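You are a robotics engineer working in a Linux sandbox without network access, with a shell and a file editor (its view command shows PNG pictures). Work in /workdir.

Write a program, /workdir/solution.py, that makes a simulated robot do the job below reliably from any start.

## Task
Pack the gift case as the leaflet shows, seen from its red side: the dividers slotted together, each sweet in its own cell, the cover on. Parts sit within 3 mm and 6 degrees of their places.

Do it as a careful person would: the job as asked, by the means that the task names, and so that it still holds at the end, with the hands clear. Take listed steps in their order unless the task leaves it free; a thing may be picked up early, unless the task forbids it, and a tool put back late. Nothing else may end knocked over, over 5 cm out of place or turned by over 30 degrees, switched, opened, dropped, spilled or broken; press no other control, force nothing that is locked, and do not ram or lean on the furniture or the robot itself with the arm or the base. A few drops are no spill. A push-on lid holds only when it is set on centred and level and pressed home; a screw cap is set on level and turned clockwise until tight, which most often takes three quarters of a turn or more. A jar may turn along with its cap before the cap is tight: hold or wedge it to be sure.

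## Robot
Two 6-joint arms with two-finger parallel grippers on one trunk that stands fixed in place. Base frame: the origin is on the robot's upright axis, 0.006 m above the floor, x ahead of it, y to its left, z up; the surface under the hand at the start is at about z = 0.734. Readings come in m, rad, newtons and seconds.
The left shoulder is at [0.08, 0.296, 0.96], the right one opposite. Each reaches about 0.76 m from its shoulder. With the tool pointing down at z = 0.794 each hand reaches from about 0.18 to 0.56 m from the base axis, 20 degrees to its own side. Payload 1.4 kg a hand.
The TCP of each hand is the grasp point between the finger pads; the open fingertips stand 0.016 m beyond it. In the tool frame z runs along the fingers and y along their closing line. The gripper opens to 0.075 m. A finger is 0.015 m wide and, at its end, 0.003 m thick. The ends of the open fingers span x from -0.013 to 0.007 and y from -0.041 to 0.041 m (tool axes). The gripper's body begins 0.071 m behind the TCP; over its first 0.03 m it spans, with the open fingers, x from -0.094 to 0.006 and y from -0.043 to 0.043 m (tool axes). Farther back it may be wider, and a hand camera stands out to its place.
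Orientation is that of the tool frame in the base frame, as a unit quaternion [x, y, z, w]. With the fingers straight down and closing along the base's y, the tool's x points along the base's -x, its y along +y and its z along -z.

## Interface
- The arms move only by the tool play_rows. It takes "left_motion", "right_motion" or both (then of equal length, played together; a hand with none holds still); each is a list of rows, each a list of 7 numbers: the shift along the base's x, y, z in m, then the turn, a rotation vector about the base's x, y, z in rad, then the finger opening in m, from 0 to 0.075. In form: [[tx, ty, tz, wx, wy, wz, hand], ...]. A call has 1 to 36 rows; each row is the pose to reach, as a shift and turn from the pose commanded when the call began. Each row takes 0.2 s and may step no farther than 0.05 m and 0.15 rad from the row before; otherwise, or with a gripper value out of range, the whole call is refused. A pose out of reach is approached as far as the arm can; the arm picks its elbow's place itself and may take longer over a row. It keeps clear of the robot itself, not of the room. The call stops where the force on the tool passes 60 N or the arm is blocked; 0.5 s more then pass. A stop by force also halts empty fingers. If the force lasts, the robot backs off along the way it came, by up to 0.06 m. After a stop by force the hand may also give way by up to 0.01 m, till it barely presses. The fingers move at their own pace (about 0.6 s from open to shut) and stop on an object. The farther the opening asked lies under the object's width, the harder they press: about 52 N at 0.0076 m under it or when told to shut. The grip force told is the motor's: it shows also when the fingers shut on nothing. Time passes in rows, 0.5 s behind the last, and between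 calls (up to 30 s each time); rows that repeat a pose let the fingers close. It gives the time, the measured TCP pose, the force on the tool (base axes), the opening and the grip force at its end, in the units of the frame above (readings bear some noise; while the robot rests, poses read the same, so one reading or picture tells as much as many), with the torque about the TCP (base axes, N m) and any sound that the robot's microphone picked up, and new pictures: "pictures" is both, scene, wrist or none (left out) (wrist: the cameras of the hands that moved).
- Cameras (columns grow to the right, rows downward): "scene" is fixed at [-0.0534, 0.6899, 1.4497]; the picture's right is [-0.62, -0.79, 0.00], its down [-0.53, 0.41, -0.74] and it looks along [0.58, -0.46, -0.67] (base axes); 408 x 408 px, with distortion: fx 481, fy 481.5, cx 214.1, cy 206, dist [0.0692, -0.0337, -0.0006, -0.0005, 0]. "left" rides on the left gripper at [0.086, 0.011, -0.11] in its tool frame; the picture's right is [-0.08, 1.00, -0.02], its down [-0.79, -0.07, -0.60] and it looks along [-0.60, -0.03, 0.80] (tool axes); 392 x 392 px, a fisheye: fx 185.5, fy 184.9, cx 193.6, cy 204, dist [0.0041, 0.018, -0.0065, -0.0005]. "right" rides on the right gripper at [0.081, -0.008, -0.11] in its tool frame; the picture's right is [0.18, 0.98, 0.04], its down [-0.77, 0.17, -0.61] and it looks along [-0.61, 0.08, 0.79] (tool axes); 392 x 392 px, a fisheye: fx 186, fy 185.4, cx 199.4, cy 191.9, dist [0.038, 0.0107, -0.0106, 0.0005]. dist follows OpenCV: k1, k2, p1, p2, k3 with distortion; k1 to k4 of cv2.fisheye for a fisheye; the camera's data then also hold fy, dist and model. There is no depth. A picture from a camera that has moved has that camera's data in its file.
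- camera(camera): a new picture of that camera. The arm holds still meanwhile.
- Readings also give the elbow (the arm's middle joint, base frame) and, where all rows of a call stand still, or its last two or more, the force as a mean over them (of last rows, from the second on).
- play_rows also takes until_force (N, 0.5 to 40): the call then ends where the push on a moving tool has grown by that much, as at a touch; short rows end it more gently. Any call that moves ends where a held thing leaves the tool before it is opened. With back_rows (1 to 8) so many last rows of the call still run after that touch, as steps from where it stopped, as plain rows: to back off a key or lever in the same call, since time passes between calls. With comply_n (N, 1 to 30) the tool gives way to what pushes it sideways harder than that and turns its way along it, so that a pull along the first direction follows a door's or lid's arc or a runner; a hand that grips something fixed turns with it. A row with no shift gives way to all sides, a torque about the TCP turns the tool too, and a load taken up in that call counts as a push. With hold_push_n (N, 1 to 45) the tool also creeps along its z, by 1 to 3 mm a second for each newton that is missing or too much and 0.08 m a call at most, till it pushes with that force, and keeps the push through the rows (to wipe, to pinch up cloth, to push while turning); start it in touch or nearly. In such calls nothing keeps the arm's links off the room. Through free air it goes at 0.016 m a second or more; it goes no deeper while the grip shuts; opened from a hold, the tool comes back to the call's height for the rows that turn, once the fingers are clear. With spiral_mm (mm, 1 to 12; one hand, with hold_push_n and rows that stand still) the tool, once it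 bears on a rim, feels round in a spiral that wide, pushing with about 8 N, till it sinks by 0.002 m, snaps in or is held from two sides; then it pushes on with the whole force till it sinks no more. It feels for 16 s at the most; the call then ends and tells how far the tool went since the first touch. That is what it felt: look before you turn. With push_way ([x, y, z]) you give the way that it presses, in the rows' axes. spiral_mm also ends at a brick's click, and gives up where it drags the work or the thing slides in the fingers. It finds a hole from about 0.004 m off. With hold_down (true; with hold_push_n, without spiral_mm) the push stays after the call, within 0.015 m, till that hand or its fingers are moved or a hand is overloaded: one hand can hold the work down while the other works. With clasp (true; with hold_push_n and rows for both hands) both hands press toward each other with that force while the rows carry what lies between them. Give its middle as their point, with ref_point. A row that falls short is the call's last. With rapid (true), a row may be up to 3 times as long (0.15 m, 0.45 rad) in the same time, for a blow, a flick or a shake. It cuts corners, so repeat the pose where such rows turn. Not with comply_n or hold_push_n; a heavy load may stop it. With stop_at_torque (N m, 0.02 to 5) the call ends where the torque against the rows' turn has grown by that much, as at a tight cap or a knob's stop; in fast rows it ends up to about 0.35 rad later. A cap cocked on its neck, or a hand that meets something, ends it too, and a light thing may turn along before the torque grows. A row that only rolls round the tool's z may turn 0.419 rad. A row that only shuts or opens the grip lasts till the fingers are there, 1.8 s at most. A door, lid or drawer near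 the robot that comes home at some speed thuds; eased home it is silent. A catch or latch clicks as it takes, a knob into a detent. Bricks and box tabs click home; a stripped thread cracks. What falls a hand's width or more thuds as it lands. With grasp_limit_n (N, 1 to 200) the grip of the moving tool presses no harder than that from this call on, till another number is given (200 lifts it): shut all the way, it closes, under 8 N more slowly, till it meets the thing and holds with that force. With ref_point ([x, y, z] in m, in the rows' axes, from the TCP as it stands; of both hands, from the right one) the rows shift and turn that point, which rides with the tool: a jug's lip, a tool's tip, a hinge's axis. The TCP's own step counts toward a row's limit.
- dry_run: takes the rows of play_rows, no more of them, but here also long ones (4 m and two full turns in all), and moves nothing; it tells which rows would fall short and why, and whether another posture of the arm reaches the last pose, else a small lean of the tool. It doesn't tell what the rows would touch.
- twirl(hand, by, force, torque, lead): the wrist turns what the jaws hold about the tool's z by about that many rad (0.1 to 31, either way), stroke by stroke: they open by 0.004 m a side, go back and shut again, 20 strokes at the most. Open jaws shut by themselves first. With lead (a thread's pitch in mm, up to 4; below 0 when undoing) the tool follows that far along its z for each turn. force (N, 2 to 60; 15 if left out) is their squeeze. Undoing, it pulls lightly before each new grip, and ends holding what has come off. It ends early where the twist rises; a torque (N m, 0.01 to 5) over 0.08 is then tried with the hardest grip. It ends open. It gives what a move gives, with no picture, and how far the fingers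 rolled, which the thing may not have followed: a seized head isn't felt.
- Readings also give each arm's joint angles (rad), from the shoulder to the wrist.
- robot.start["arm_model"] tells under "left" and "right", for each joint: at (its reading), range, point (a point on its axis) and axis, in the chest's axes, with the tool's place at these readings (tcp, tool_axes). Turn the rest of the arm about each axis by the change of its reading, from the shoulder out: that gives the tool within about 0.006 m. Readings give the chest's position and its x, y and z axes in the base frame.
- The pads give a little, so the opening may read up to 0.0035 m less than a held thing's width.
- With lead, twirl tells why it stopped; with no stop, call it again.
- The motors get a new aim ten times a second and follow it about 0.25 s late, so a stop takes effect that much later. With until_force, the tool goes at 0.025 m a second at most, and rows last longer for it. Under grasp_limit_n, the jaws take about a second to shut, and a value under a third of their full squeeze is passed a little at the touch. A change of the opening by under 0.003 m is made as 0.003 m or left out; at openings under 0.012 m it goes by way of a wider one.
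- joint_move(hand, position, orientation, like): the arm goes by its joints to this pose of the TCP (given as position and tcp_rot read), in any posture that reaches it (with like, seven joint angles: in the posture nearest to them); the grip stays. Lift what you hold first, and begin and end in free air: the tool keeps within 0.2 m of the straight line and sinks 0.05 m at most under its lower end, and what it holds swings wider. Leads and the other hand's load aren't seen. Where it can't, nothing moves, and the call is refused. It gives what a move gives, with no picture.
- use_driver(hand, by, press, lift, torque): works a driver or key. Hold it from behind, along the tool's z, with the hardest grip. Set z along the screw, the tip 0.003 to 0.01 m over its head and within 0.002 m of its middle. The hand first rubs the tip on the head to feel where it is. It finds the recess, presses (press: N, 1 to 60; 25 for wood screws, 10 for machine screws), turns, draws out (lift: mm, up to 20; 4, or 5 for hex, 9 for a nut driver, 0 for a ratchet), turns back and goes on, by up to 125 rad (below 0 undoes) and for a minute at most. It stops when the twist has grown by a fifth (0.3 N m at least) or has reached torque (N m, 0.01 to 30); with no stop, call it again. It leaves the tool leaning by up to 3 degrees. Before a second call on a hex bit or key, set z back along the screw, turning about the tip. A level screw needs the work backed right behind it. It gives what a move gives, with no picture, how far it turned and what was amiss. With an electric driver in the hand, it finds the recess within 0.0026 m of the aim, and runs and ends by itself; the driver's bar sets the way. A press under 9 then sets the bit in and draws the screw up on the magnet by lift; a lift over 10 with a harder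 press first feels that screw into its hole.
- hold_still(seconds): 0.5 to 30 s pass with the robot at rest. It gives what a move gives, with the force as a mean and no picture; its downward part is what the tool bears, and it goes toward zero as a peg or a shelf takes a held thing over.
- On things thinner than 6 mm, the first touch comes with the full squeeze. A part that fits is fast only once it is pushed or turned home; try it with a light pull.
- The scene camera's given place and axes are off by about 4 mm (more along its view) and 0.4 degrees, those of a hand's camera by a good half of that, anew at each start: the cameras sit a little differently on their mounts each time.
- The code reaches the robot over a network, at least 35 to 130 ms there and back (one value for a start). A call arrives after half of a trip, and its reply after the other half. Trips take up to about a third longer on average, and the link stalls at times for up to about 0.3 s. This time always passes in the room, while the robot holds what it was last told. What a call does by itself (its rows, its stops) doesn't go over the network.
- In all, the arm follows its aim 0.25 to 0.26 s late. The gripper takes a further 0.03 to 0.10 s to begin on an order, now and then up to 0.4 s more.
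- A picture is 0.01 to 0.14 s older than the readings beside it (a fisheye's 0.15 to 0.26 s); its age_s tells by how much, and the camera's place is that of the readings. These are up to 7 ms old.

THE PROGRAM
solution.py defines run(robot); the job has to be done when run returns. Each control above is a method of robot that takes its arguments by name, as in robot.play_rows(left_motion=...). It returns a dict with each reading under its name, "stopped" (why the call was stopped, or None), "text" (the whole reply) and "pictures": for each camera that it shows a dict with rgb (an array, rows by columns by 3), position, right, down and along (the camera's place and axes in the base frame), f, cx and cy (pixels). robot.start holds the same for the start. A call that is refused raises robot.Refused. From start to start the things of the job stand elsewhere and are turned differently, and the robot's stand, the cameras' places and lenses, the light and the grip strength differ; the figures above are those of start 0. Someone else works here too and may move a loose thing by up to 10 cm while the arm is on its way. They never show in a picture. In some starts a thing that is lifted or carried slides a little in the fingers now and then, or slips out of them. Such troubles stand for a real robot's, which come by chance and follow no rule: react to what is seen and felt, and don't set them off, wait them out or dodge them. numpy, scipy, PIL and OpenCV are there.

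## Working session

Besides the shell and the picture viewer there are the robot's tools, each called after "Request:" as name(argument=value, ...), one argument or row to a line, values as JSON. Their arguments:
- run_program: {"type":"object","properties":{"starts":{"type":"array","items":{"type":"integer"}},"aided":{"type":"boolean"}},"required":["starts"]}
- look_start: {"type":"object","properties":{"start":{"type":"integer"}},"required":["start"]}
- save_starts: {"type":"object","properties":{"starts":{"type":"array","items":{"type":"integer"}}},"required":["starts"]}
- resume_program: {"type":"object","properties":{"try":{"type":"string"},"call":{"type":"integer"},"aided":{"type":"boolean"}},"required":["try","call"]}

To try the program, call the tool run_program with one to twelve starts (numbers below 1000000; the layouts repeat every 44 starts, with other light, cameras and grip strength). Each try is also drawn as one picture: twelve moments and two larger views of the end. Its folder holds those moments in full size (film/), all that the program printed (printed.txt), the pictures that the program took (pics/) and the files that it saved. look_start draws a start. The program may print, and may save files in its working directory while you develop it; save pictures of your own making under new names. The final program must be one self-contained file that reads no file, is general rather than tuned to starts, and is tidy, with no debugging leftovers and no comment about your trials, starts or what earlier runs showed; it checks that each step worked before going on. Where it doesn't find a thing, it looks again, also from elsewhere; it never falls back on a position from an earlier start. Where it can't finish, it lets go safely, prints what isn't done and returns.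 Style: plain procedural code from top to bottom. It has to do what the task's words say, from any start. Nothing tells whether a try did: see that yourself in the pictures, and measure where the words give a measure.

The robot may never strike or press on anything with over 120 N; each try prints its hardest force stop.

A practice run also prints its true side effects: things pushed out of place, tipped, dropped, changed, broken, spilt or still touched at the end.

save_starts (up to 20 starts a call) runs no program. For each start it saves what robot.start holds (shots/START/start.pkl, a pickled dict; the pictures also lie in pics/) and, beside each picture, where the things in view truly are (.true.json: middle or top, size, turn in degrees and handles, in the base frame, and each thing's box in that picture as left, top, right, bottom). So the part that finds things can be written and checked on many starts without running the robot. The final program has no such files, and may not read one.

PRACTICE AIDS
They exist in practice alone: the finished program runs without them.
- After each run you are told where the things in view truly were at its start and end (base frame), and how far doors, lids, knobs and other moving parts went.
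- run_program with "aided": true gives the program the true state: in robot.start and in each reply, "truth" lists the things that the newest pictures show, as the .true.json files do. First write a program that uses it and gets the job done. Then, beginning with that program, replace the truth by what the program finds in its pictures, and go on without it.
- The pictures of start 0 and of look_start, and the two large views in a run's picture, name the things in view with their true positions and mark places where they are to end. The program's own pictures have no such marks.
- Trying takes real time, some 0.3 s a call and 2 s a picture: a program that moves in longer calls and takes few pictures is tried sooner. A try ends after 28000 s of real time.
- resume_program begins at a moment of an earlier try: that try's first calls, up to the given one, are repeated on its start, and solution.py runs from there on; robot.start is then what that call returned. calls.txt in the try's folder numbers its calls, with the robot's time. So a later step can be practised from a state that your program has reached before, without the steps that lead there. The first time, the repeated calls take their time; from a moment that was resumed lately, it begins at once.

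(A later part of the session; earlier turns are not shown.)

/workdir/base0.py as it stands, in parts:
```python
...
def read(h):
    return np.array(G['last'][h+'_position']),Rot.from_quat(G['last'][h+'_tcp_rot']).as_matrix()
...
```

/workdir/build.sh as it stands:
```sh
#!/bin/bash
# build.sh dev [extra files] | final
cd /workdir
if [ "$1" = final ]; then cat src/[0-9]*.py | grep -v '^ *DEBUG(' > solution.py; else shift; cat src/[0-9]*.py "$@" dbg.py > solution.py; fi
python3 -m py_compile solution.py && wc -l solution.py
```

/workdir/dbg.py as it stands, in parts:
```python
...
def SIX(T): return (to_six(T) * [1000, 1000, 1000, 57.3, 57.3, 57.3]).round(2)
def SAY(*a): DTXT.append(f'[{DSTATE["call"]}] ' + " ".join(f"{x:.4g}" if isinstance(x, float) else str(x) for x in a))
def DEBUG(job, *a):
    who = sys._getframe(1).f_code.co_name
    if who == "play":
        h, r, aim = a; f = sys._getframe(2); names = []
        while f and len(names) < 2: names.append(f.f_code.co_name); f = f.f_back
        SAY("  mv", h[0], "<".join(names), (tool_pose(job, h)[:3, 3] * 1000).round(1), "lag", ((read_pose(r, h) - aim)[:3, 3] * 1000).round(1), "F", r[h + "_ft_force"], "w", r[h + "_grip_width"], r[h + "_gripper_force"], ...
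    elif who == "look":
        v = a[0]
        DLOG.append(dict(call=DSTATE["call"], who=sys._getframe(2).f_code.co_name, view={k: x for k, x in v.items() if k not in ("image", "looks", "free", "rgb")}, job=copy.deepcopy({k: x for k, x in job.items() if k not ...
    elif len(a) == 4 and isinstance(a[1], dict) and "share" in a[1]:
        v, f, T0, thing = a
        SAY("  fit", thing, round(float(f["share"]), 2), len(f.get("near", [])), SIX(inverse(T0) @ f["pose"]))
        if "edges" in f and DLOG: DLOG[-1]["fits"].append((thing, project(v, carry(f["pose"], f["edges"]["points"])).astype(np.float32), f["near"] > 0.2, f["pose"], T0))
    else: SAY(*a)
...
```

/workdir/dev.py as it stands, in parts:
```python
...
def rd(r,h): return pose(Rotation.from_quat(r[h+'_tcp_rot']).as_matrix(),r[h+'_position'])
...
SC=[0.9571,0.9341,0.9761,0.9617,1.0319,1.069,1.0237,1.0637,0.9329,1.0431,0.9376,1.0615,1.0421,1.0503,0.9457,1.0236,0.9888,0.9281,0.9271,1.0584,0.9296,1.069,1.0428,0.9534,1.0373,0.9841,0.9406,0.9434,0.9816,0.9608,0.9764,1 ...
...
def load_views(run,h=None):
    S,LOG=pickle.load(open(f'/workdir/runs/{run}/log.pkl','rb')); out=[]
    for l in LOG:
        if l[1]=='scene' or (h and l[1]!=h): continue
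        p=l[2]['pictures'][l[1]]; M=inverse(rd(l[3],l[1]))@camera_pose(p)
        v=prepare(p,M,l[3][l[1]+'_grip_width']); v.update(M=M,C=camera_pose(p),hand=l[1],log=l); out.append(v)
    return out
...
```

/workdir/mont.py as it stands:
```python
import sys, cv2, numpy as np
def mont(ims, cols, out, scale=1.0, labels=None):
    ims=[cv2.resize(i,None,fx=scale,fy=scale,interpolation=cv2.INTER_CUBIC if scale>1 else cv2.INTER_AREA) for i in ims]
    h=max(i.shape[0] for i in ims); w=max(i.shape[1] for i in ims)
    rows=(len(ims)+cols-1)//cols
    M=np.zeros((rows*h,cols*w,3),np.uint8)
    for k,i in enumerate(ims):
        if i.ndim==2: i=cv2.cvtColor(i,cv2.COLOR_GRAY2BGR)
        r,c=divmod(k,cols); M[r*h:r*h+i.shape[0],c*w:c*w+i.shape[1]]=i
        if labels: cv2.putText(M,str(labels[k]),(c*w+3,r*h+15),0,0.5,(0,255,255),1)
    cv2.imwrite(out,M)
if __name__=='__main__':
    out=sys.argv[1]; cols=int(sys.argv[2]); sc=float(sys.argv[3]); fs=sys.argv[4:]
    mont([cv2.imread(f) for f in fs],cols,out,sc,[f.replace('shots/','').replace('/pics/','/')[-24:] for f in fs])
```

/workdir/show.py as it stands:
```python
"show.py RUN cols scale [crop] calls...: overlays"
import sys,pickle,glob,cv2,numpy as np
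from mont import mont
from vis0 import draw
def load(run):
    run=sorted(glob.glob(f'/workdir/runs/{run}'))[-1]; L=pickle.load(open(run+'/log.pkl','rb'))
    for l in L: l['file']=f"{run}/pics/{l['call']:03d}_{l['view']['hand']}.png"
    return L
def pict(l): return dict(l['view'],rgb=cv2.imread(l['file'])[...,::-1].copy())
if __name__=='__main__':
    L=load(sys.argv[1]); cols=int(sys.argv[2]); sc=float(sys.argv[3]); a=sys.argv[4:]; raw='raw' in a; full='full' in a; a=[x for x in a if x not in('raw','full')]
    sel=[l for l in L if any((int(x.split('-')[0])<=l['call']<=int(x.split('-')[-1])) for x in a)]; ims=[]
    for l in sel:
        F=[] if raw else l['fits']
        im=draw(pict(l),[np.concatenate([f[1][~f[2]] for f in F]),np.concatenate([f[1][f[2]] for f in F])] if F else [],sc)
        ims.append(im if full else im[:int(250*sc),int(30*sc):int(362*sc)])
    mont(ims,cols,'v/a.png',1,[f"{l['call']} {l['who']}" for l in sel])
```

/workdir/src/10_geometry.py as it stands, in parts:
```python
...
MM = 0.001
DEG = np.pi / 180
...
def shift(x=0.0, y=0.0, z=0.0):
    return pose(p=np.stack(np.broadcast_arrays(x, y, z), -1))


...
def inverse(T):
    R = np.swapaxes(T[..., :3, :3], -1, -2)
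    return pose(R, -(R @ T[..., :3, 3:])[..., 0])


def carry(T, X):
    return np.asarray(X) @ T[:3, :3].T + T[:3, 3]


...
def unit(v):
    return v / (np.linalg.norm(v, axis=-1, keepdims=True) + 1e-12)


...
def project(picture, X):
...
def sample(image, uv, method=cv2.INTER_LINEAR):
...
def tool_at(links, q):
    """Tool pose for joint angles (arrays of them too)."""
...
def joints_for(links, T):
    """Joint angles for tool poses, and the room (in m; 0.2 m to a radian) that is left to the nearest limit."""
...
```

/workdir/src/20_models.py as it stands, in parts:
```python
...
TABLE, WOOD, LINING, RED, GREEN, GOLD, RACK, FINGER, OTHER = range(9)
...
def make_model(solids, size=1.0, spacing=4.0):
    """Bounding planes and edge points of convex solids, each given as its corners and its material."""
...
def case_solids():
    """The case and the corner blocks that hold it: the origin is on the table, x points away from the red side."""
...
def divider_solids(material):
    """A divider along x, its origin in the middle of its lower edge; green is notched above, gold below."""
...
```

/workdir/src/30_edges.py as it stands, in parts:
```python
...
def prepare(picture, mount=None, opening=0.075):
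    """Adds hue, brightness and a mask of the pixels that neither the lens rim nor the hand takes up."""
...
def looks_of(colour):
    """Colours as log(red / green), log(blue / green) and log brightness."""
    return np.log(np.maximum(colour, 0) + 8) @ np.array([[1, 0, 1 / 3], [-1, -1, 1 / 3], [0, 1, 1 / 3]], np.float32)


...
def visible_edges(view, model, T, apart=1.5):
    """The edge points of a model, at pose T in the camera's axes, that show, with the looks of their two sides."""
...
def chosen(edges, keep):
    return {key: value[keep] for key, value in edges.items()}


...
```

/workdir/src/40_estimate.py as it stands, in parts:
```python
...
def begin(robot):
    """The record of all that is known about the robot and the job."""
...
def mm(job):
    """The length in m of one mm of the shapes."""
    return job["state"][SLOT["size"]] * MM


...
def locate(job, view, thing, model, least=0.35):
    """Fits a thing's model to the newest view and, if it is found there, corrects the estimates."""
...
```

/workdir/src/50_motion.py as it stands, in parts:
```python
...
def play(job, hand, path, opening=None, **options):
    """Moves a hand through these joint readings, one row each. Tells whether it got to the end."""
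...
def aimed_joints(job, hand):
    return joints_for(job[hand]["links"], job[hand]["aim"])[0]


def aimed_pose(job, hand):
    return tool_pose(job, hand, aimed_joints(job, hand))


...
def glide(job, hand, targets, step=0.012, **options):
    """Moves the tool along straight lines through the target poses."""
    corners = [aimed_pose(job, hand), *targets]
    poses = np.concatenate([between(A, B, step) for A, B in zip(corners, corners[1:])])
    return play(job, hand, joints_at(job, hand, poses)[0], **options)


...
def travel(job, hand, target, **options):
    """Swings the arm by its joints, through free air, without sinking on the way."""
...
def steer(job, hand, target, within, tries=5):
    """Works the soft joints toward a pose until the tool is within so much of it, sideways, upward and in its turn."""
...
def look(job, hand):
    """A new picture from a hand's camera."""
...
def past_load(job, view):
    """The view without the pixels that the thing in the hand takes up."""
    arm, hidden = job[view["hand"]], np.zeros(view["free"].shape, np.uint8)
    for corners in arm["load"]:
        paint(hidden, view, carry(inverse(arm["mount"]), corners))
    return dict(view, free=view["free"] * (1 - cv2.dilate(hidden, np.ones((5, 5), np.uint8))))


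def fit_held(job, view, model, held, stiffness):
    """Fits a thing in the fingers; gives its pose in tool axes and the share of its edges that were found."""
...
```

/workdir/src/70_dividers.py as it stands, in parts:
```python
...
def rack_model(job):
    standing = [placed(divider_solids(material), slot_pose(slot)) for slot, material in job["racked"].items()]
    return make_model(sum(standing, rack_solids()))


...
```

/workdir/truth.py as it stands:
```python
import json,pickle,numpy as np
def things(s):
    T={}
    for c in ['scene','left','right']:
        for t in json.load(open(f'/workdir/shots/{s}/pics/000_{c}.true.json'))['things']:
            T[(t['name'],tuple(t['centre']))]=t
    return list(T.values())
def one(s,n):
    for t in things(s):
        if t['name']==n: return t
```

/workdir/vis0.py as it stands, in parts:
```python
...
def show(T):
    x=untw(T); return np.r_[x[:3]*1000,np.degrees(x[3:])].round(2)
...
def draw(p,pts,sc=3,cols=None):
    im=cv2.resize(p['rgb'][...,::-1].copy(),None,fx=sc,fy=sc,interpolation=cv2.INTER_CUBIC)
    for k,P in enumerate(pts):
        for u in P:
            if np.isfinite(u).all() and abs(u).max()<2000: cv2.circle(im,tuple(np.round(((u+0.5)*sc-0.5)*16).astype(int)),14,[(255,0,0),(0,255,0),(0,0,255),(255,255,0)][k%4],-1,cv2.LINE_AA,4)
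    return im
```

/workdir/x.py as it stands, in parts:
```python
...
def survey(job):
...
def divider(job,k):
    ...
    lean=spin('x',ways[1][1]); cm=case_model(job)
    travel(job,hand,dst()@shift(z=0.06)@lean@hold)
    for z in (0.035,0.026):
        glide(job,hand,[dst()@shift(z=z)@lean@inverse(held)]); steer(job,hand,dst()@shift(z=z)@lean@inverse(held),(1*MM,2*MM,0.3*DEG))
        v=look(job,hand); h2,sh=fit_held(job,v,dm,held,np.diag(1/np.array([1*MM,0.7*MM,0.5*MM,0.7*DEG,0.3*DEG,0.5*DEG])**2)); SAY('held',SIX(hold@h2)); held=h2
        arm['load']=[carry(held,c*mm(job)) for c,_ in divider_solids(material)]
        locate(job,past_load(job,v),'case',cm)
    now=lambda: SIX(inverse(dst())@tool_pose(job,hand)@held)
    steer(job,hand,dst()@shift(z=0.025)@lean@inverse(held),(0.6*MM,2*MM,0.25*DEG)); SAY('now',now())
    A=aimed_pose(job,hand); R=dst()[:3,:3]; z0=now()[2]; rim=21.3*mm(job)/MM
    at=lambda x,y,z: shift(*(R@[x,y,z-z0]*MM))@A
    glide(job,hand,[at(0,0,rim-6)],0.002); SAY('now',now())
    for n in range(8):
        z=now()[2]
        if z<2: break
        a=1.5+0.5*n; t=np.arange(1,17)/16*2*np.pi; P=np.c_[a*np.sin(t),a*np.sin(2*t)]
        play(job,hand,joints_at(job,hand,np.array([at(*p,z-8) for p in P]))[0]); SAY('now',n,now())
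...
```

View /workdir/v/a.png

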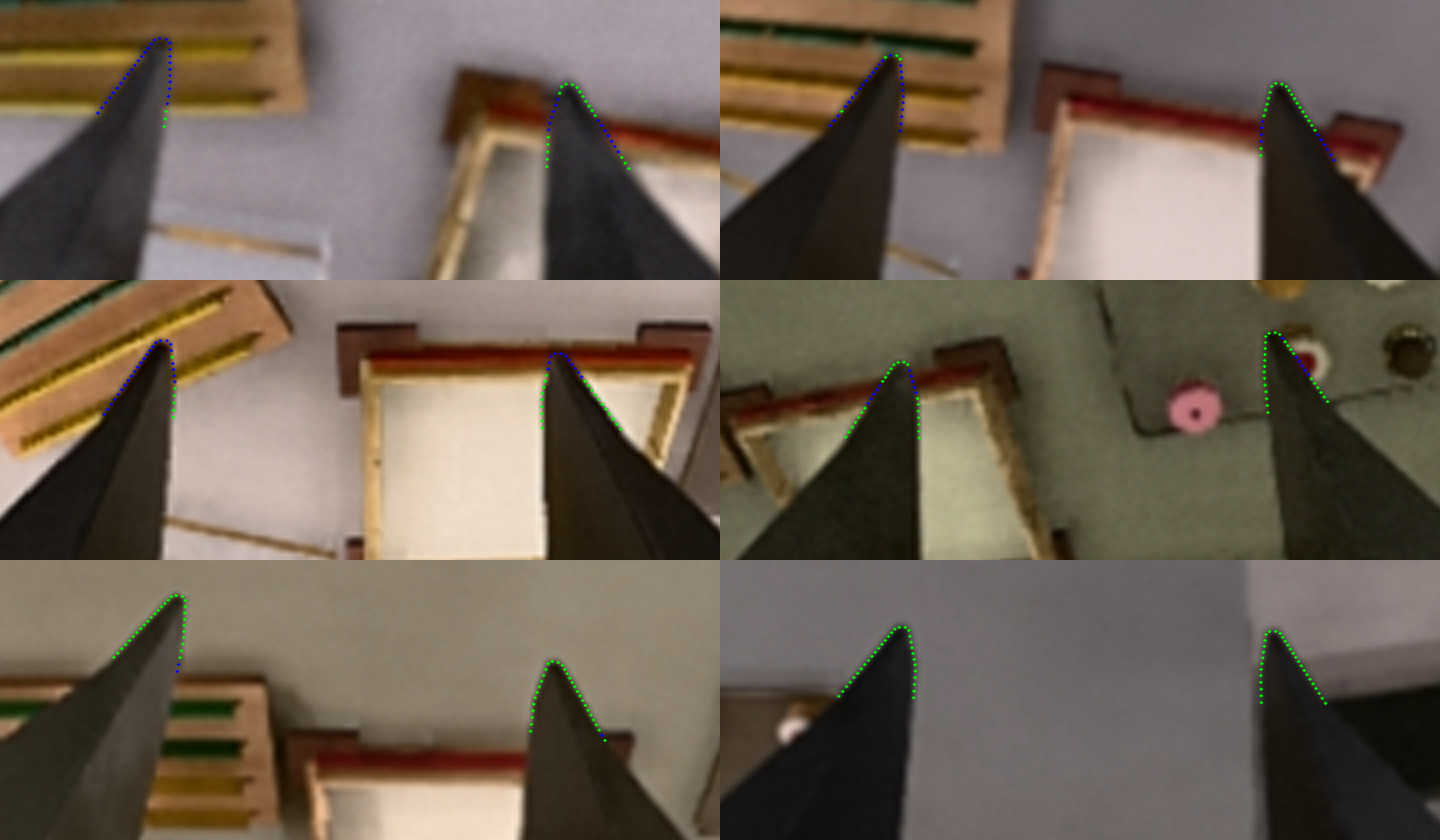

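```bash
cd /workdir && ls runs/009_start24/pics/*.png | xargs -n1 basename | tr '\n' ' '; grep camera runs/009_start24/calls.txt | cut -d' ' -f1 | tr '\n' ' '; sed -i 's/"left_", "right_", "chest"/"left", "right", "chest"/' dbg.py; grep "now\|\[('" runs/009_start24/dbg.txt | tail -n +11 | cut -c1-200
```

```text
000_left.png 000_right.png 000_scene.png 003_left.png 006_left.png 009_right.png 012_right.png 014_right.png 017_right.png 019_left.png 023_left.png 026_left.png 029_left.png 035_right.png 037_right.png 040_right.png 043_right.png 045_right.png 051_right.png 058_right.png 060_right.png 080_right.png 084_right.png 086_right.png 088_right.png 096_right.png 102_right.png 106_right.png 120_right.png 123_right.png 125_right.png 127_right.png 133_right.png 140_right.png 142_right.png 157_right.png 161_right.png 163_right.png 165_right.png 170_right.png 178_right.png 182_right.png 199_right.png 202_right.png 3 5 8 10 12 14 16 19 21 23 27 29 31 33 35 40 45 47 62 65 67 69 76 81 84 95 98 100 102 107 113 115 128 131 133 135 139 147 150 165 168 [62] now [ 3.15 -6.42 20.72 -1.3  -1.05  0.28]
[65] [('green', [0.512, -0.072, 0.77], 8), ('gold ', [0.331, -0.306, 0.759], 0), ('green', [0.3, -0.3, 0.759], 0), ('gold ', [0.361, -0.313, 0.759], 0)]
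[85] now [-0.27  0.13 26.36  0.11 -0.   -0.14]
[86] now [ 2.86 -3.05 21.23 -0.51 -0.52 -0.17]
[87] now 0 [ 5.82 -6.51 20.34 -1.31 -1.18 -0.14]
[88] now 1 [ 6.71 -5.53 19.8  -1.26 -1.09 -0.04]
[89] now 2 [ 7.64 -7.08 19.7  -1.58 -1.27  0.13]
[90] now 3 [ 7.51 -7.1  19.8  -1.51 -1.18  0.35]
[91] now 4 [ 7.72 -7.28 19.73 -1.49 -1.18  0.31]
[92] now 5 [ 8.17 -6.39 19.21 -1.46 -1.51  0.35]
[93] now 6 [ 8.28 -6.57 19.3  -1.38 -1.43  0.42]
[94] now 7 [ 8.07 -7.93 19.31 -1.53 -1.59  0.26]
[95] now [ 7.55 -8.93 19.3  -1.62 -1.55  0.12]
[98] [('green', [0.512, -0.072, 0.77], 8), ('gold ', [0.331, -0.306, 0.759], 0), ('green', [0.443, -0.063, 0.761], 90), ('gold ', [0.361, -0.313, 0.759], 0)]
[118] now [ 0.39  0.54 26.87  0.14 -0.09 -0.03]
[119] now [ 0.84  0.82 24.19  0.28 -0.3  -0.  ]
[120] now 0 [ 2.61  2.07 24.41  0.48 -0.59 -0.06]
[121] now 1 [ 3.11  2.47 24.19  0.67 -0.85 -0.1 ]
[122] now 2 [ 3.57  2.87 24.19  0.68 -0.84 -0.2 ]
[123] now 3 [ 3.11  2.61 24.41  0.74 -0.93 -0.35]
[124] now 4 [ 2.86  2.43 24.32  0.74 -0.93 -0.36]
[125] now 5 [ 2.04  1.6  24.13  0.61 -0.81 -0.15]
[126] now 6 [ 2.8   2.16 24.09  0.65 -0.86 -0.16]
[127] now 7 [ 2.62  1.64 24.03  0.49 -0.82 -0.22]
[128] now [ 2.81  1.46 24.5   0.47 -0.85 -0.2 ]
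[131] [('green', [0.516, -0.074, 0.77], 8), ('gold ', [0.482, -0.043, 0.78], 14), ('green', [0.443, -0.064, 0.761], 90), ('gold ', [0.361, -0.312, 0.759], 0)]
[155] now [ 0.31 -0.56 23.9  -0.16  0.1   0.14]
[156] now [ 1.43  0.   20.82  0.02 -0.22  0.21]
[157] now 0 [ 1.34  0.16 17.2   0.09 -0.23  0.17]
[158] now 1 [ 2.24  0.8  16.5   0.24 -0.45  0.01]
[159] now 2 [ 2.33  0.9  16.4   0.24 -0.45 -0.05]
[160] now 3 [ 2.05  1.35 16.42  0.3  -0.54 -0.07]
[161] now 4 [ 2.41  1.51 16.4   0.37 -0.67  0.  ]
[162] now 5 [ 2.21  1.72 16.48  0.34 -0.45  0.03]
[163] now 6 [ 2.59  1.89 16.5   0.39 -0.54  0.09]
[164] now 7 [ 2.47  1.81 16.01  0.51 -0.76  0.1 ]
[165] now [ 2.47  1.81 16.01  0.51 -0.76  0.1 ]
[168] [('green', [0.517, -0.072, 0.77], 10), ('gold ', [0.479, -0.042, 0.779], 10), ('green', [0.444, -0.064, 0.761], 90), ('gold ', [0.474, -0.099, 0.771], 15), ('divid', [0.314, -0.303, 0.749], 0)]
```

```bash
cd /workdir && python3 - <<'EOF'
s=open('show.py').read()
s=s.replace('''    for l in L: l['file']=f"{run}/pics/{l['call']:03d}_{l['view']['hand']}.png"''','''    F=sorted([f for f in glob.glob(run+'/pics/*.png') if '/000_' not in f and 'scene' not in f],key=lambda f:int(f.split('/')[-1].split('_')[0]))
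    for l,f in zip(L,F): l['file']=f''')
open('show.py','w').write(s)
s=open('dbg.py').read()
s=s.replace('''"F", r[h''','''((job[h]["joints"] - joints_for(job[h]["links"], aim)[0]) * 1000).round().astype(int), "F", r[h''')
open('dbg.py','w').write(s)
s=open('x.py').read()
a=s.index("    steer(job,hand,dst()@shift(z=0.025)")
open('x1.py','w').write(s[:a]+'''    rng=np.random.default_rng(0); rim=21.3*mm(job); rad=unit((dst()[:3,3]-arm['links']['root'])*[1,1,0])
    for n in range(14):
        off=shift(*(-1.2*MM*rad)) if n<8 else shift(*rng.uniform(-1.5,1.5,2)*MM)
        T=lambda z: off@dst()@shift(z=rim+z*MM)@lean@inverse(held)
        glide(job,hand,[T(16),T(4)],0.004); steer(job,hand,T(4),(0.7*MM,2.5*MM,0.4*DEG),3); SAY('now start',n,now())
        A=aimed_pose(job,hand)
        if n<8:
            for dz in (6,10,14):
                glide(job,hand,[shift(z=-dz*MM)@A],0.001); SAY('now',now())
            if now()[2]<17: glide(job,hand,[shift(z=-30*MM)@A],0.002); SAY('now',now())
        else:
            play(job,hand,np.tile(aimed_joints(job,hand),(5,1)),hold_push_n=4,**({'spiral_mm':4} if n>8 else {})); SAY('now',now())
            glide(job,hand,[shift(z=0.06)@aimed_pose(job,hand)],0.004); arm['aim']=tool_at(arm['links'],arm['joints']); arm['synced']=False
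            glide(job,hand,[T(30)]); travel(job,hand,T(30))
        glide(job,hand,[T(16)],0.004)
        v=look(job,hand); held,sh=fit_held(job,v,dm,held,np.diag(1/np.array([1*MM,0.7*MM,0.5*MM,0.7*DEG,0.3*DEG,0.5*DEG])**2)); SAY('held',SIX(hold@held)); locate(job,past_load(job,v),'case',cm)
def run(robot):
    job=begin(robot); survey(job); divider(job,0)
''')
EOF
./build.sh dev x1.py;  python3 show.py 009_start24 3 1.6 32-66
```

```text
844 solution.py
```

View /workdir/v/a.png

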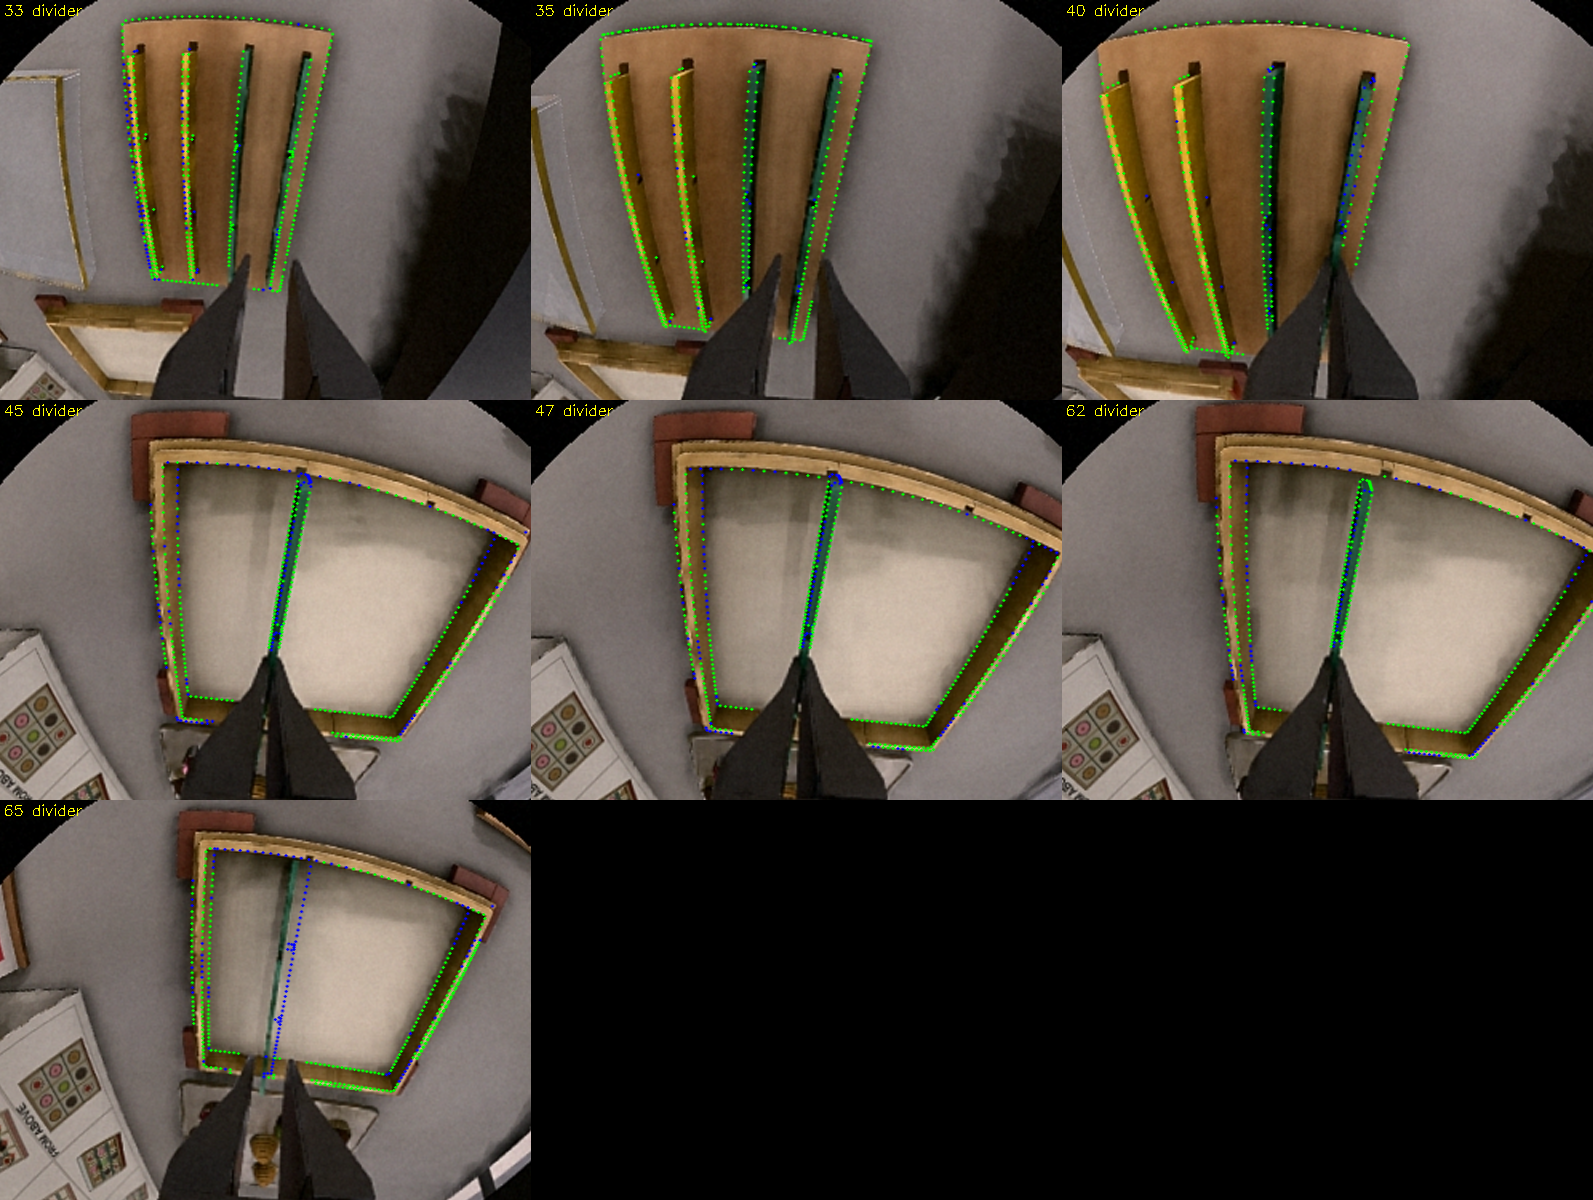

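Request:
run_program(
  starts=[24],
  aided=true,
)

```text
start 24: the program ran to its end; ended at 354 s after 178 calls; force stops 0; side effects: sweet long is still touched; picture: runs/010_start24/film.png
truly, at the start (base frame, m): green divider middle [0.27, -0.294, 0.759], turned -102.0 degrees; gold divider middle [0.331, -0.306, 0.759], turned -102.0 degrees; green divider middle [0.3, -0.3, 0.759], turned -102.0 degrees; gold divider middle [0.361, -0.313, 0.759], turned -102.0 degrees; beehive sweet middle [0.52, 0.219, 0.762], turned -84.0 degrees; punch cake middle [0.574, 0.092, 0.76], turned -163.0 degrees; jam biscuit middle [0.456, 0.236, 0.758], turned 60.0 degrees; rum ball middle [0.599, 0.141, 0.761], turned 156.0 degrees; marzipan dome middle [0.49, 0.104, 0.761], turned -57.0 degrees; punch cake middle [0.433, 0.173, 0.76], turned -71.0 degrees; jam biscuit middle [0.579, 0.232, 0.758], turned -35.0 degrees; rum ball middle [0.438, 0.113, 0.761], turned -43.0 degrees; beehive sweet middle [0.521, 0.151, 0.762], turned -148.0 degrees; clear cover middle [0.517, -0.342, 0.767], turned 160.0 degrees; divider rack middle [0.315, -0.303, 0.749], turned -102.0 degrees; gift case middle [0.477, -0.072, 0.756], turned -96.0 degrees
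truly, at the end (base frame, m): green divider middle [0.505, -0.075, 0.802], turned -97.0 degrees; gold divider middle [0.331, -0.306, 0.759], turned -102.0 degrees; green divider middle [0.3, -0.3, 0.759], turned -102.0 degrees; gold divider middle [0.361, -0.313, 0.759], turned -102.0 degrees; beehive sweet middle [0.52, 0.219, 0.762], turned -84.0 degrees; punch cake middle [0.574, 0.092, 0.76], turned -163.0 degrees; jam biscuit middle [0.456, 0.236, 0.758], turned 60.0 degrees; rum ball middle [0.599, 0.141, 0.761], turned 156.0 degrees; marzipan dome middle [0.49, 0.104, 0.761], turned -57.0 degrees; punch cake middle [0.433, 0.173, 0.76], turned -71.0 degrees; jam biscuit middle [0.579, 0.232, 0.758], turned -35.0 degrees; rum ball middle [0.438, 0.113, 0.761], turned -43.0 degrees; beehive sweet middle [0.521, 0.151, 0.762], turned -148.0 degrees; clear cover middle [0.517, -0.342, 0.767], turned 160.0 degrees; gift case middle [0.471, -0.072, 0.761], turned -96.0 degrees; sweets tray middle [0.516, 0.17, 0.746], turned -99.0 degrees
```

```bash
cd /workdir && grep "now" runs/010_start24/dbg.txt | cut -c1-200; grep "mv r divider" runs/010_start24/dbg.txt | cut -c1-400; grep -A7 "now start 0" runs/010_start24/dbg.txt | grep mv
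```

```text
[53] now start 0 [-0.27  1.51 26.63 -0.07  0.13  0.19]
[54] now [ 0.33  0.7  22.51 -0.26 -0.02  0.03]
[55] now [ 0.76 -0.04 19.61 -0.36 -0.08  0.1 ]
[56] now [ 0.52  0.32 15.11 -0.15  0.05  0.11]
[57] now [ 0.84 -0.27 -0.32 -0.26 -0.03  0.01]
[61] now start 1 [-0.49  1.23 26.06 -0.09  0.11  0.01]
[62] now [ 0.34  0.02 23.05 -0.39 -0.1  -0.06]
[63] now [-0.48  1.04 18.05 -0.32 -0.03  0.1 ]
[64] now [-0.08  0.41 14.14 -0.32 -0.03  0.08]
[65] now [-0.09  0.33 -1.06 -0.39 -0.1  -0.03]
[68] now start 2 [-0.17  0.74 26.77  0.01  0.1   0.05]
[69] now [-0.1   0.54 22.98 -0.2  -0.03 -0.01]
[70] now [-0.49  0.96 19.1  -0.1   0.05  0.11]
[71] now [ 0.29 -0.16 16.49 -0.31 -0.1   0.02]
[72] now [-0.23  0.69  0.21 -0.25 -0.11 -0.01]
[76] now start 3 [-0.85  0.92 24.92 -0.06  0.04  0.09]
[77] now [-2.33  2.71 21.03  0.18  0.28  0.01]
[78] now [-2.41  1.8  20.74 -0.14  0.26 -0.08]
[79] now [-2.57  0.82 20.14 -0.39  0.33 -0.11]
[83] now start 4 [-0.29  0.57 27.12 -0.03 -0.09 -0.05]
[84] now [ 0.61 -0.26 21.71 -0.25 -0.34 -0.18]
[85] now [-0.42  1.32 17.71  0.06 -0.16 -0.01]
[86] now [-0.02  0.68 13.2   0.06 -0.16 -0.03]
[87] now [ 0.05  0.39 -1.31  0.05 -0.17  0.13]
[91] now start 5 [-0.82  1.33 25.63 -0.02 -0.07 -0.12]
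[92] now [-0.85  1.37 21.23 -0.01 -0.08 -0.17]
[93] now [-1.18  0.62 21.05 -0.27 -0.01 -0.18]
[94] now [-1.27  0.68 15.05 -0.27 -0.01 -0.24]
[95] now [-0.58 -0.55 -1.34 -0.46 -0.13 -0.21]
[98] now start 6 [-0.86  1.69 24.7   0.07  0.17 -0.07]
[99] now [-1.04  1.89 19.91 -0.02  0.11 -0.05]
[100] now [-0.33  0.49 18.7  -0.37 -0.06 -0.09]
[101] now [-1.07  1.22 14.91 -0.26  0.03 -0.04]
[102] now [-0.23 -0.16 -0.31 -0.35 -0.04 -0.06]
[108] now start 7 [-0.83  1.09 24.48 -0.02  0.15 -0.  ]
[109] now [-0.63  0.77 21.48 -0.2   0.03 -0.01]
[110] now [-0.42  0.38 17.88 -0.3  -0.03  0.03]
[111] now [-0.19  0.03 15.17 -0.41 -0.11 -0.06]
[112] now [-0.04 -0.44 -0.24 -0.31 -0.03  0.04]
[117] now start 8 [ 0.01 -0.35 26.32 -0.21  0.01  0.1 ]
[118] now [ 3.15 -5.05 20.82 -0.99 -0.52  0.02]
[128] now start 9 [-2.03  0.88 26.15  0.04  0.33 -0.07]
[129] now [ 2.68 -7.21 -1.52 -3.79 -1.67 -2.59]
[139] now start 10 [ 2.73 -1.96 27.01 -0.25 -0.35  0.26]
[140]   mv r divider<run [510.4 -73.8 794.7] lag [9.6 7.1 1.7] [  -9  -63  117 -147  -40   -8] F [1.1, 1.7, 0.7] w 0.0026 49.9 stopped in row 6 (right hand): it sank and bears again, or is held from t
[140] now [ 9.31 -6.53 20.95 -2.25 -4.31  0.35]
[149] now start 11 [ 0.72 -0.93 26.71 -0.08 -0.06 -0.09]
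[150]   mv r divider<run [513.2 -71.6 795.2] lag [11.4  6.  -3. ] [ -11  -54  119 -162  -36  -12] F [-0.7, -0.4, -0.6] w 0.0026 50 stopped in row 6 (right hand): it sank and bears again, or is held fr
[150] now [12.14 -9.72 21.63 -3.4  -4.55  0.59]
[160] now start 12 [ 1.45  0.48 25.3   0.09  0.02  0.1 ]
[161]   mv r divider<run [516.  -69.3 791.8] lag [11.7 10.5 -6.1] [   1  -17   61 -126  -17    8] F [1.8, 1.5, 0.0] w 0.0026 49.6 stopped in row 6 (right hand): it sank and bears again, or is held fro
[161] now [ 14.03 -12.13  18.07  -3.15  -3.08  -0.2 ]
[171] now start 13 [ 0.62 -0.09 24.9   0.01 -0.24  0.32]
[172]   mv r divider<run [511.6 -74.  789.2] lag [ 7.7 10.  -8.5] [   7  -22   79 -130   -9   16] F [-0.3, 0.2, -0.7] w 0.0026 49.6 stopped in row 6 (right hand): it sank and bears again, or is held f
[172] now [ 8.54 -7.87 15.32 -2.3  -2.58 -0.31]
[118]   mv r divider<run [509.1 -78.2 794.9] lag [ 3.7  3.5 -4.2] [  5   1  16 -39   5   2] F [1.6, 0.4, 0.9] w 0.0026 50.1 
[129]   mv r divider<run [509.7 -79.1 772.4] lag [  5.9   5.3 -26.4] [   8  -22  154 -218   18   50] F [-1.3, -0.6, 5.9] w 0.0026 49.7  the right tool went since the first touch: [0.0027, -0.0002, 0.0001]
[140]   mv r divider<run [510.4 -73.8 794.7] lag [9.6 7.1 1.7] [  -9  -63  117 -147  -40   -8] F [1.1, 1.7, 0.7] w 0.0026 49.9 stopped in row 6 (right hand): it sank and bears again, or is held from two sides; the commanded pose is now the measured one the right tool went since the first touch: [0.0033, 0.0033, -0.0069] stopped in row 6 (right hand): it sank and bears again, or is held from two si
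[150]   mv r divider<run [513.2 -71.6 795.2] lag [11.4  6.  -3. ] [ -11  -54  119 -162  -36  -12] F [-0.7, -0.4, -0.6] w 0.0026 50 stopped in row 6 (right hand): it sank and bears again, or is held from two sides; the commanded pose is now the measured one the right tool went since the first touch: [0.0018, 0.0027, -0.0025] stopped in row 6 (right hand): it sank and bears again, or is held from tw
[161]   mv r divider<run [516.  -69.3 791.8] lag [11.7 10.5 -6.1] [   1  -17   61 -126  -17    8] F [1.8, 1.5, 0.0] w 0.0026 49.6 stopped in row 6 (right hand): it sank and bears again, or is held from two sides; the commanded pose is now the measured one the right tool went since the first touch: [0.0038, 0.0053, -0.0054] stopped in row 6 (right hand): it sank and bears again, or is held from two
[172]   mv r divider<run [511.6 -74.  789.2] lag [ 7.7 10.  -8.5] [   7  -22   79 -130   -9   16] F [-0.3, 0.2, -0.7] w 0.0026 49.6 stopped in row 6 (right hand): it sank and bears again, or is held from two sides; the commanded pose is now the measured one the right tool went since the first touch: [0.0019, 0.0018, -0.0042] stopped in row 6 (right hand): it sank and bears again, or is held from t
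[54]   mv r glide<divider [503.2 -79.8 796.9] lag [-0.2  0.7  2. ] [ 3 -5  1  2  4  1] F [-0.1, -0.4, -0.6] w 0.0026 50.3 
[55]   mv r glide<divider [503.9 -79.5 794. ] lag [0.6 0.7 3.1] [ 1 -4 -4  4  2  0] F [0.3, -0.4, 0.9] w 0.0026 50.4 
[56]   mv r glide<divider [503.6 -79.7 789.6] lag [0.3 0.7 2.6] [  2   0 -11  11   2   0] F [-2.4, -0.8, -0.1] w 0.0026 49.9 
[57]   mv r glide<divider [504.2 -79.4 774.1] lag [1.  0.6 3.2] [  2  -1 -11   9   5   1] F [-0.2, -0.2, -0.2] w 0.0026 50.2 
```

```bash
cd /workdir && cat > t10.py <<'EOF'
from dev import *
import show
C=pickle.load(open('cal.pkl','rb'))
for k,D in C.items(): print(k,np.mean([(rd(r['rd'],k[1])-r['cmd'])[:3,3]*1000 for r in D['R']],0).round(1),end='; ')
print()
def looks_stats(items):
    H={}
    for v,m,T in items:
        e=visible_edges(v,m,T,2.5); e=chosen(e,e['alone']); uv=project(v,carry(T,e['points']))
        for k,s in enumerate((-1.5,1.5)):
            c=looks_of(sample(v['image'],uv+s*e['normal']))-v['grey']
            for f in set(e['sides'][:,k]): H.setdefault(f,[]).append(c[e['sides'][:,k]==f])
    for f in sorted(H):
        c=np.concatenate(H[f]); print(f//2,f%2,len(c),np.median(c,0),(np.percentile(c,90,axis=0)-np.percentile(c,10,axis=0))/2.56)
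it=[]
for l in show.load('009_start24'):
    for f in l['fits']:
        j=l['job']; a=j[l['view']['hand']]; v=prepare(show.pict(l),a['mount'],a['width'])
        if f[0]=='rack': it.append((v,rack_model(j),f[3]))
        if f[0]=='held': it.append((v,make_model(divider_solids(GREEN if l['call']<99 else GOLD)),f[3]))
looks_stats(it)
it=[];m=make_model(case_solids())
for s in [0,7,14,27,20,23]:
    vs=load_views(f'007_start{s}'); m=make_model(case_solids(),SC[s])
    for v,r in list(zip(vs,C[s,'right']['R']+C[s,'left']['R']))[1::4]: it.append((v,m,r['fit']['pose']))
looks_stats(it)
EOF
python3 t10.py; grep "held" runs/010_start24/dbg.txt | grep -v fit | head -12
```

```text
(0, 'right') [-47.5  13.2   6.6]; (0, 'left') [ 0.1 -0.  -0.1]; (7, 'right') [-44.3   7.1   8.9]; (7, 'left') [-0.  -0.1 -0.6]; (14, 'right') [-20.4 -37.2  17.2]; (14, 'left') [-0.5  0.  -1. ]; (27, 'right') [-41.1   3.8   8.8]; (27, 'left') [-0.2  0.  -0.7]; (20, 'right') [-21.7 -32.5  11.8]; (20, 'left') [-0.6 -0.  -1.1]; (23, 'right') [  10.8 -211.7   49.7]; (23, 'left') [-0.3  0.4 -1. ]; 
0 0 1668 [ 0.046 -0.066 -0.341] [0.035 0.07  0.284]
4 0 480 [-0.599 -0.278 -0.735] [0.159 0.077 0.251]
4 1 177 [-0.57  -0.481 -1.554] [0.347 0.19  0.666]
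5 0 1132 [ 0.181 -1.08  -0.077] [0.018 0.195 0.196]
5 1 460 [ 0.298 -1.881 -1.253] [0.049 0.385 0.245]
6 0 2319 [ 0.21  -0.383 -0.474] [0.071 0.316 0.376]
0 0 2990 [ 0.068 -0.091 -0.461] [0.042 0.102 0.345]
1 0 9765 [ 0.177 -0.239  0.033] [0.054 0.104 0.284]
1 1 13001 [ 0.251 -0.485 -0.659] [0.073 0.202 0.286]
2 0 9761 [ 0.059 -0.074  0.01 ] [0.043 0.06  0.309]
3 0 1991 [ 1.068 -0.211 -0.946] [0.278 0.221 0.294]
3 1 1176 [ 1.219 -0.282 -1.429] [0.342 0.32  0.305]
[39] held [-0.14 -0.02  0.76 -0.07  0.05  0.13]
[44] held [-0.1  -0.01  0.72  0.15  0.05  0.02]
[51] held [-0.14 -0.06  0.7   0.13  0.04 -0.02]
[59] held [-0.02 -0.06  0.69  0.11  0.05 -0.03]
[67] held [0.2  0.05 0.77 0.18 0.06 0.34]
[74] held [0.04 0.09 0.72 0.12 0.04 0.38]
[81] held [ 0.06 -0.12  0.73  0.12  0.07 -0.35]
[89] held [ 0.26 -0.01  0.85  0.22  0.08  0.23]
[97] held [0.16 0.06 0.94 0.19 0.11 0.34]
[104] held [0.15 0.09 1.06 0.21 0.14 0.39]
[114] held [0.15 0.08 1.15 0.22 0.16 0.39]
[124] held [0.06 0.1  1.21 0.27 0.17 0.37]
```

```bash
cd /workdir && cat > t10.py <<'EOF'
from dev import *
import show
ims=[]
for l in show.load('010_start24'):
    if l['call'] in (59,74,81):
        f=l['fits'][0]; ims+= [draw(show.pict(l),P,6)[300:1050,1050:1400] for P in ([],[f[1][~f[2]],f[1][f[2]]])]
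mont(ims,6,'v/a.png',0.8)
S,LOG=pickle.load(open('runs/007_start23/log.pkl','rb')); print([x for x in LOG[0][3]['text'].split('\n') if not x.startswith(('left_','right_','chest','truth'))],LOG[0][3]['stopped'],(rd(LOG[0][3],'right')-LOG[0][4])[:3,3])
EOF
python3 t10.py; head -c 900 runs/007_start23/printed.txt
```

```text
['clock: 6.8', 'right hand out of reach, approached as far as the arm can: row 18 (row 18: joint 4 at its end (1 is at the shoulder); short by 0.009 m and 0.0 rad)', "right joints allow a turn about the tool's z of: [2.094, -2.094]"] None [ 0.021 -0.282  0.051]
[ 0.566 -0.071  0.751]
```

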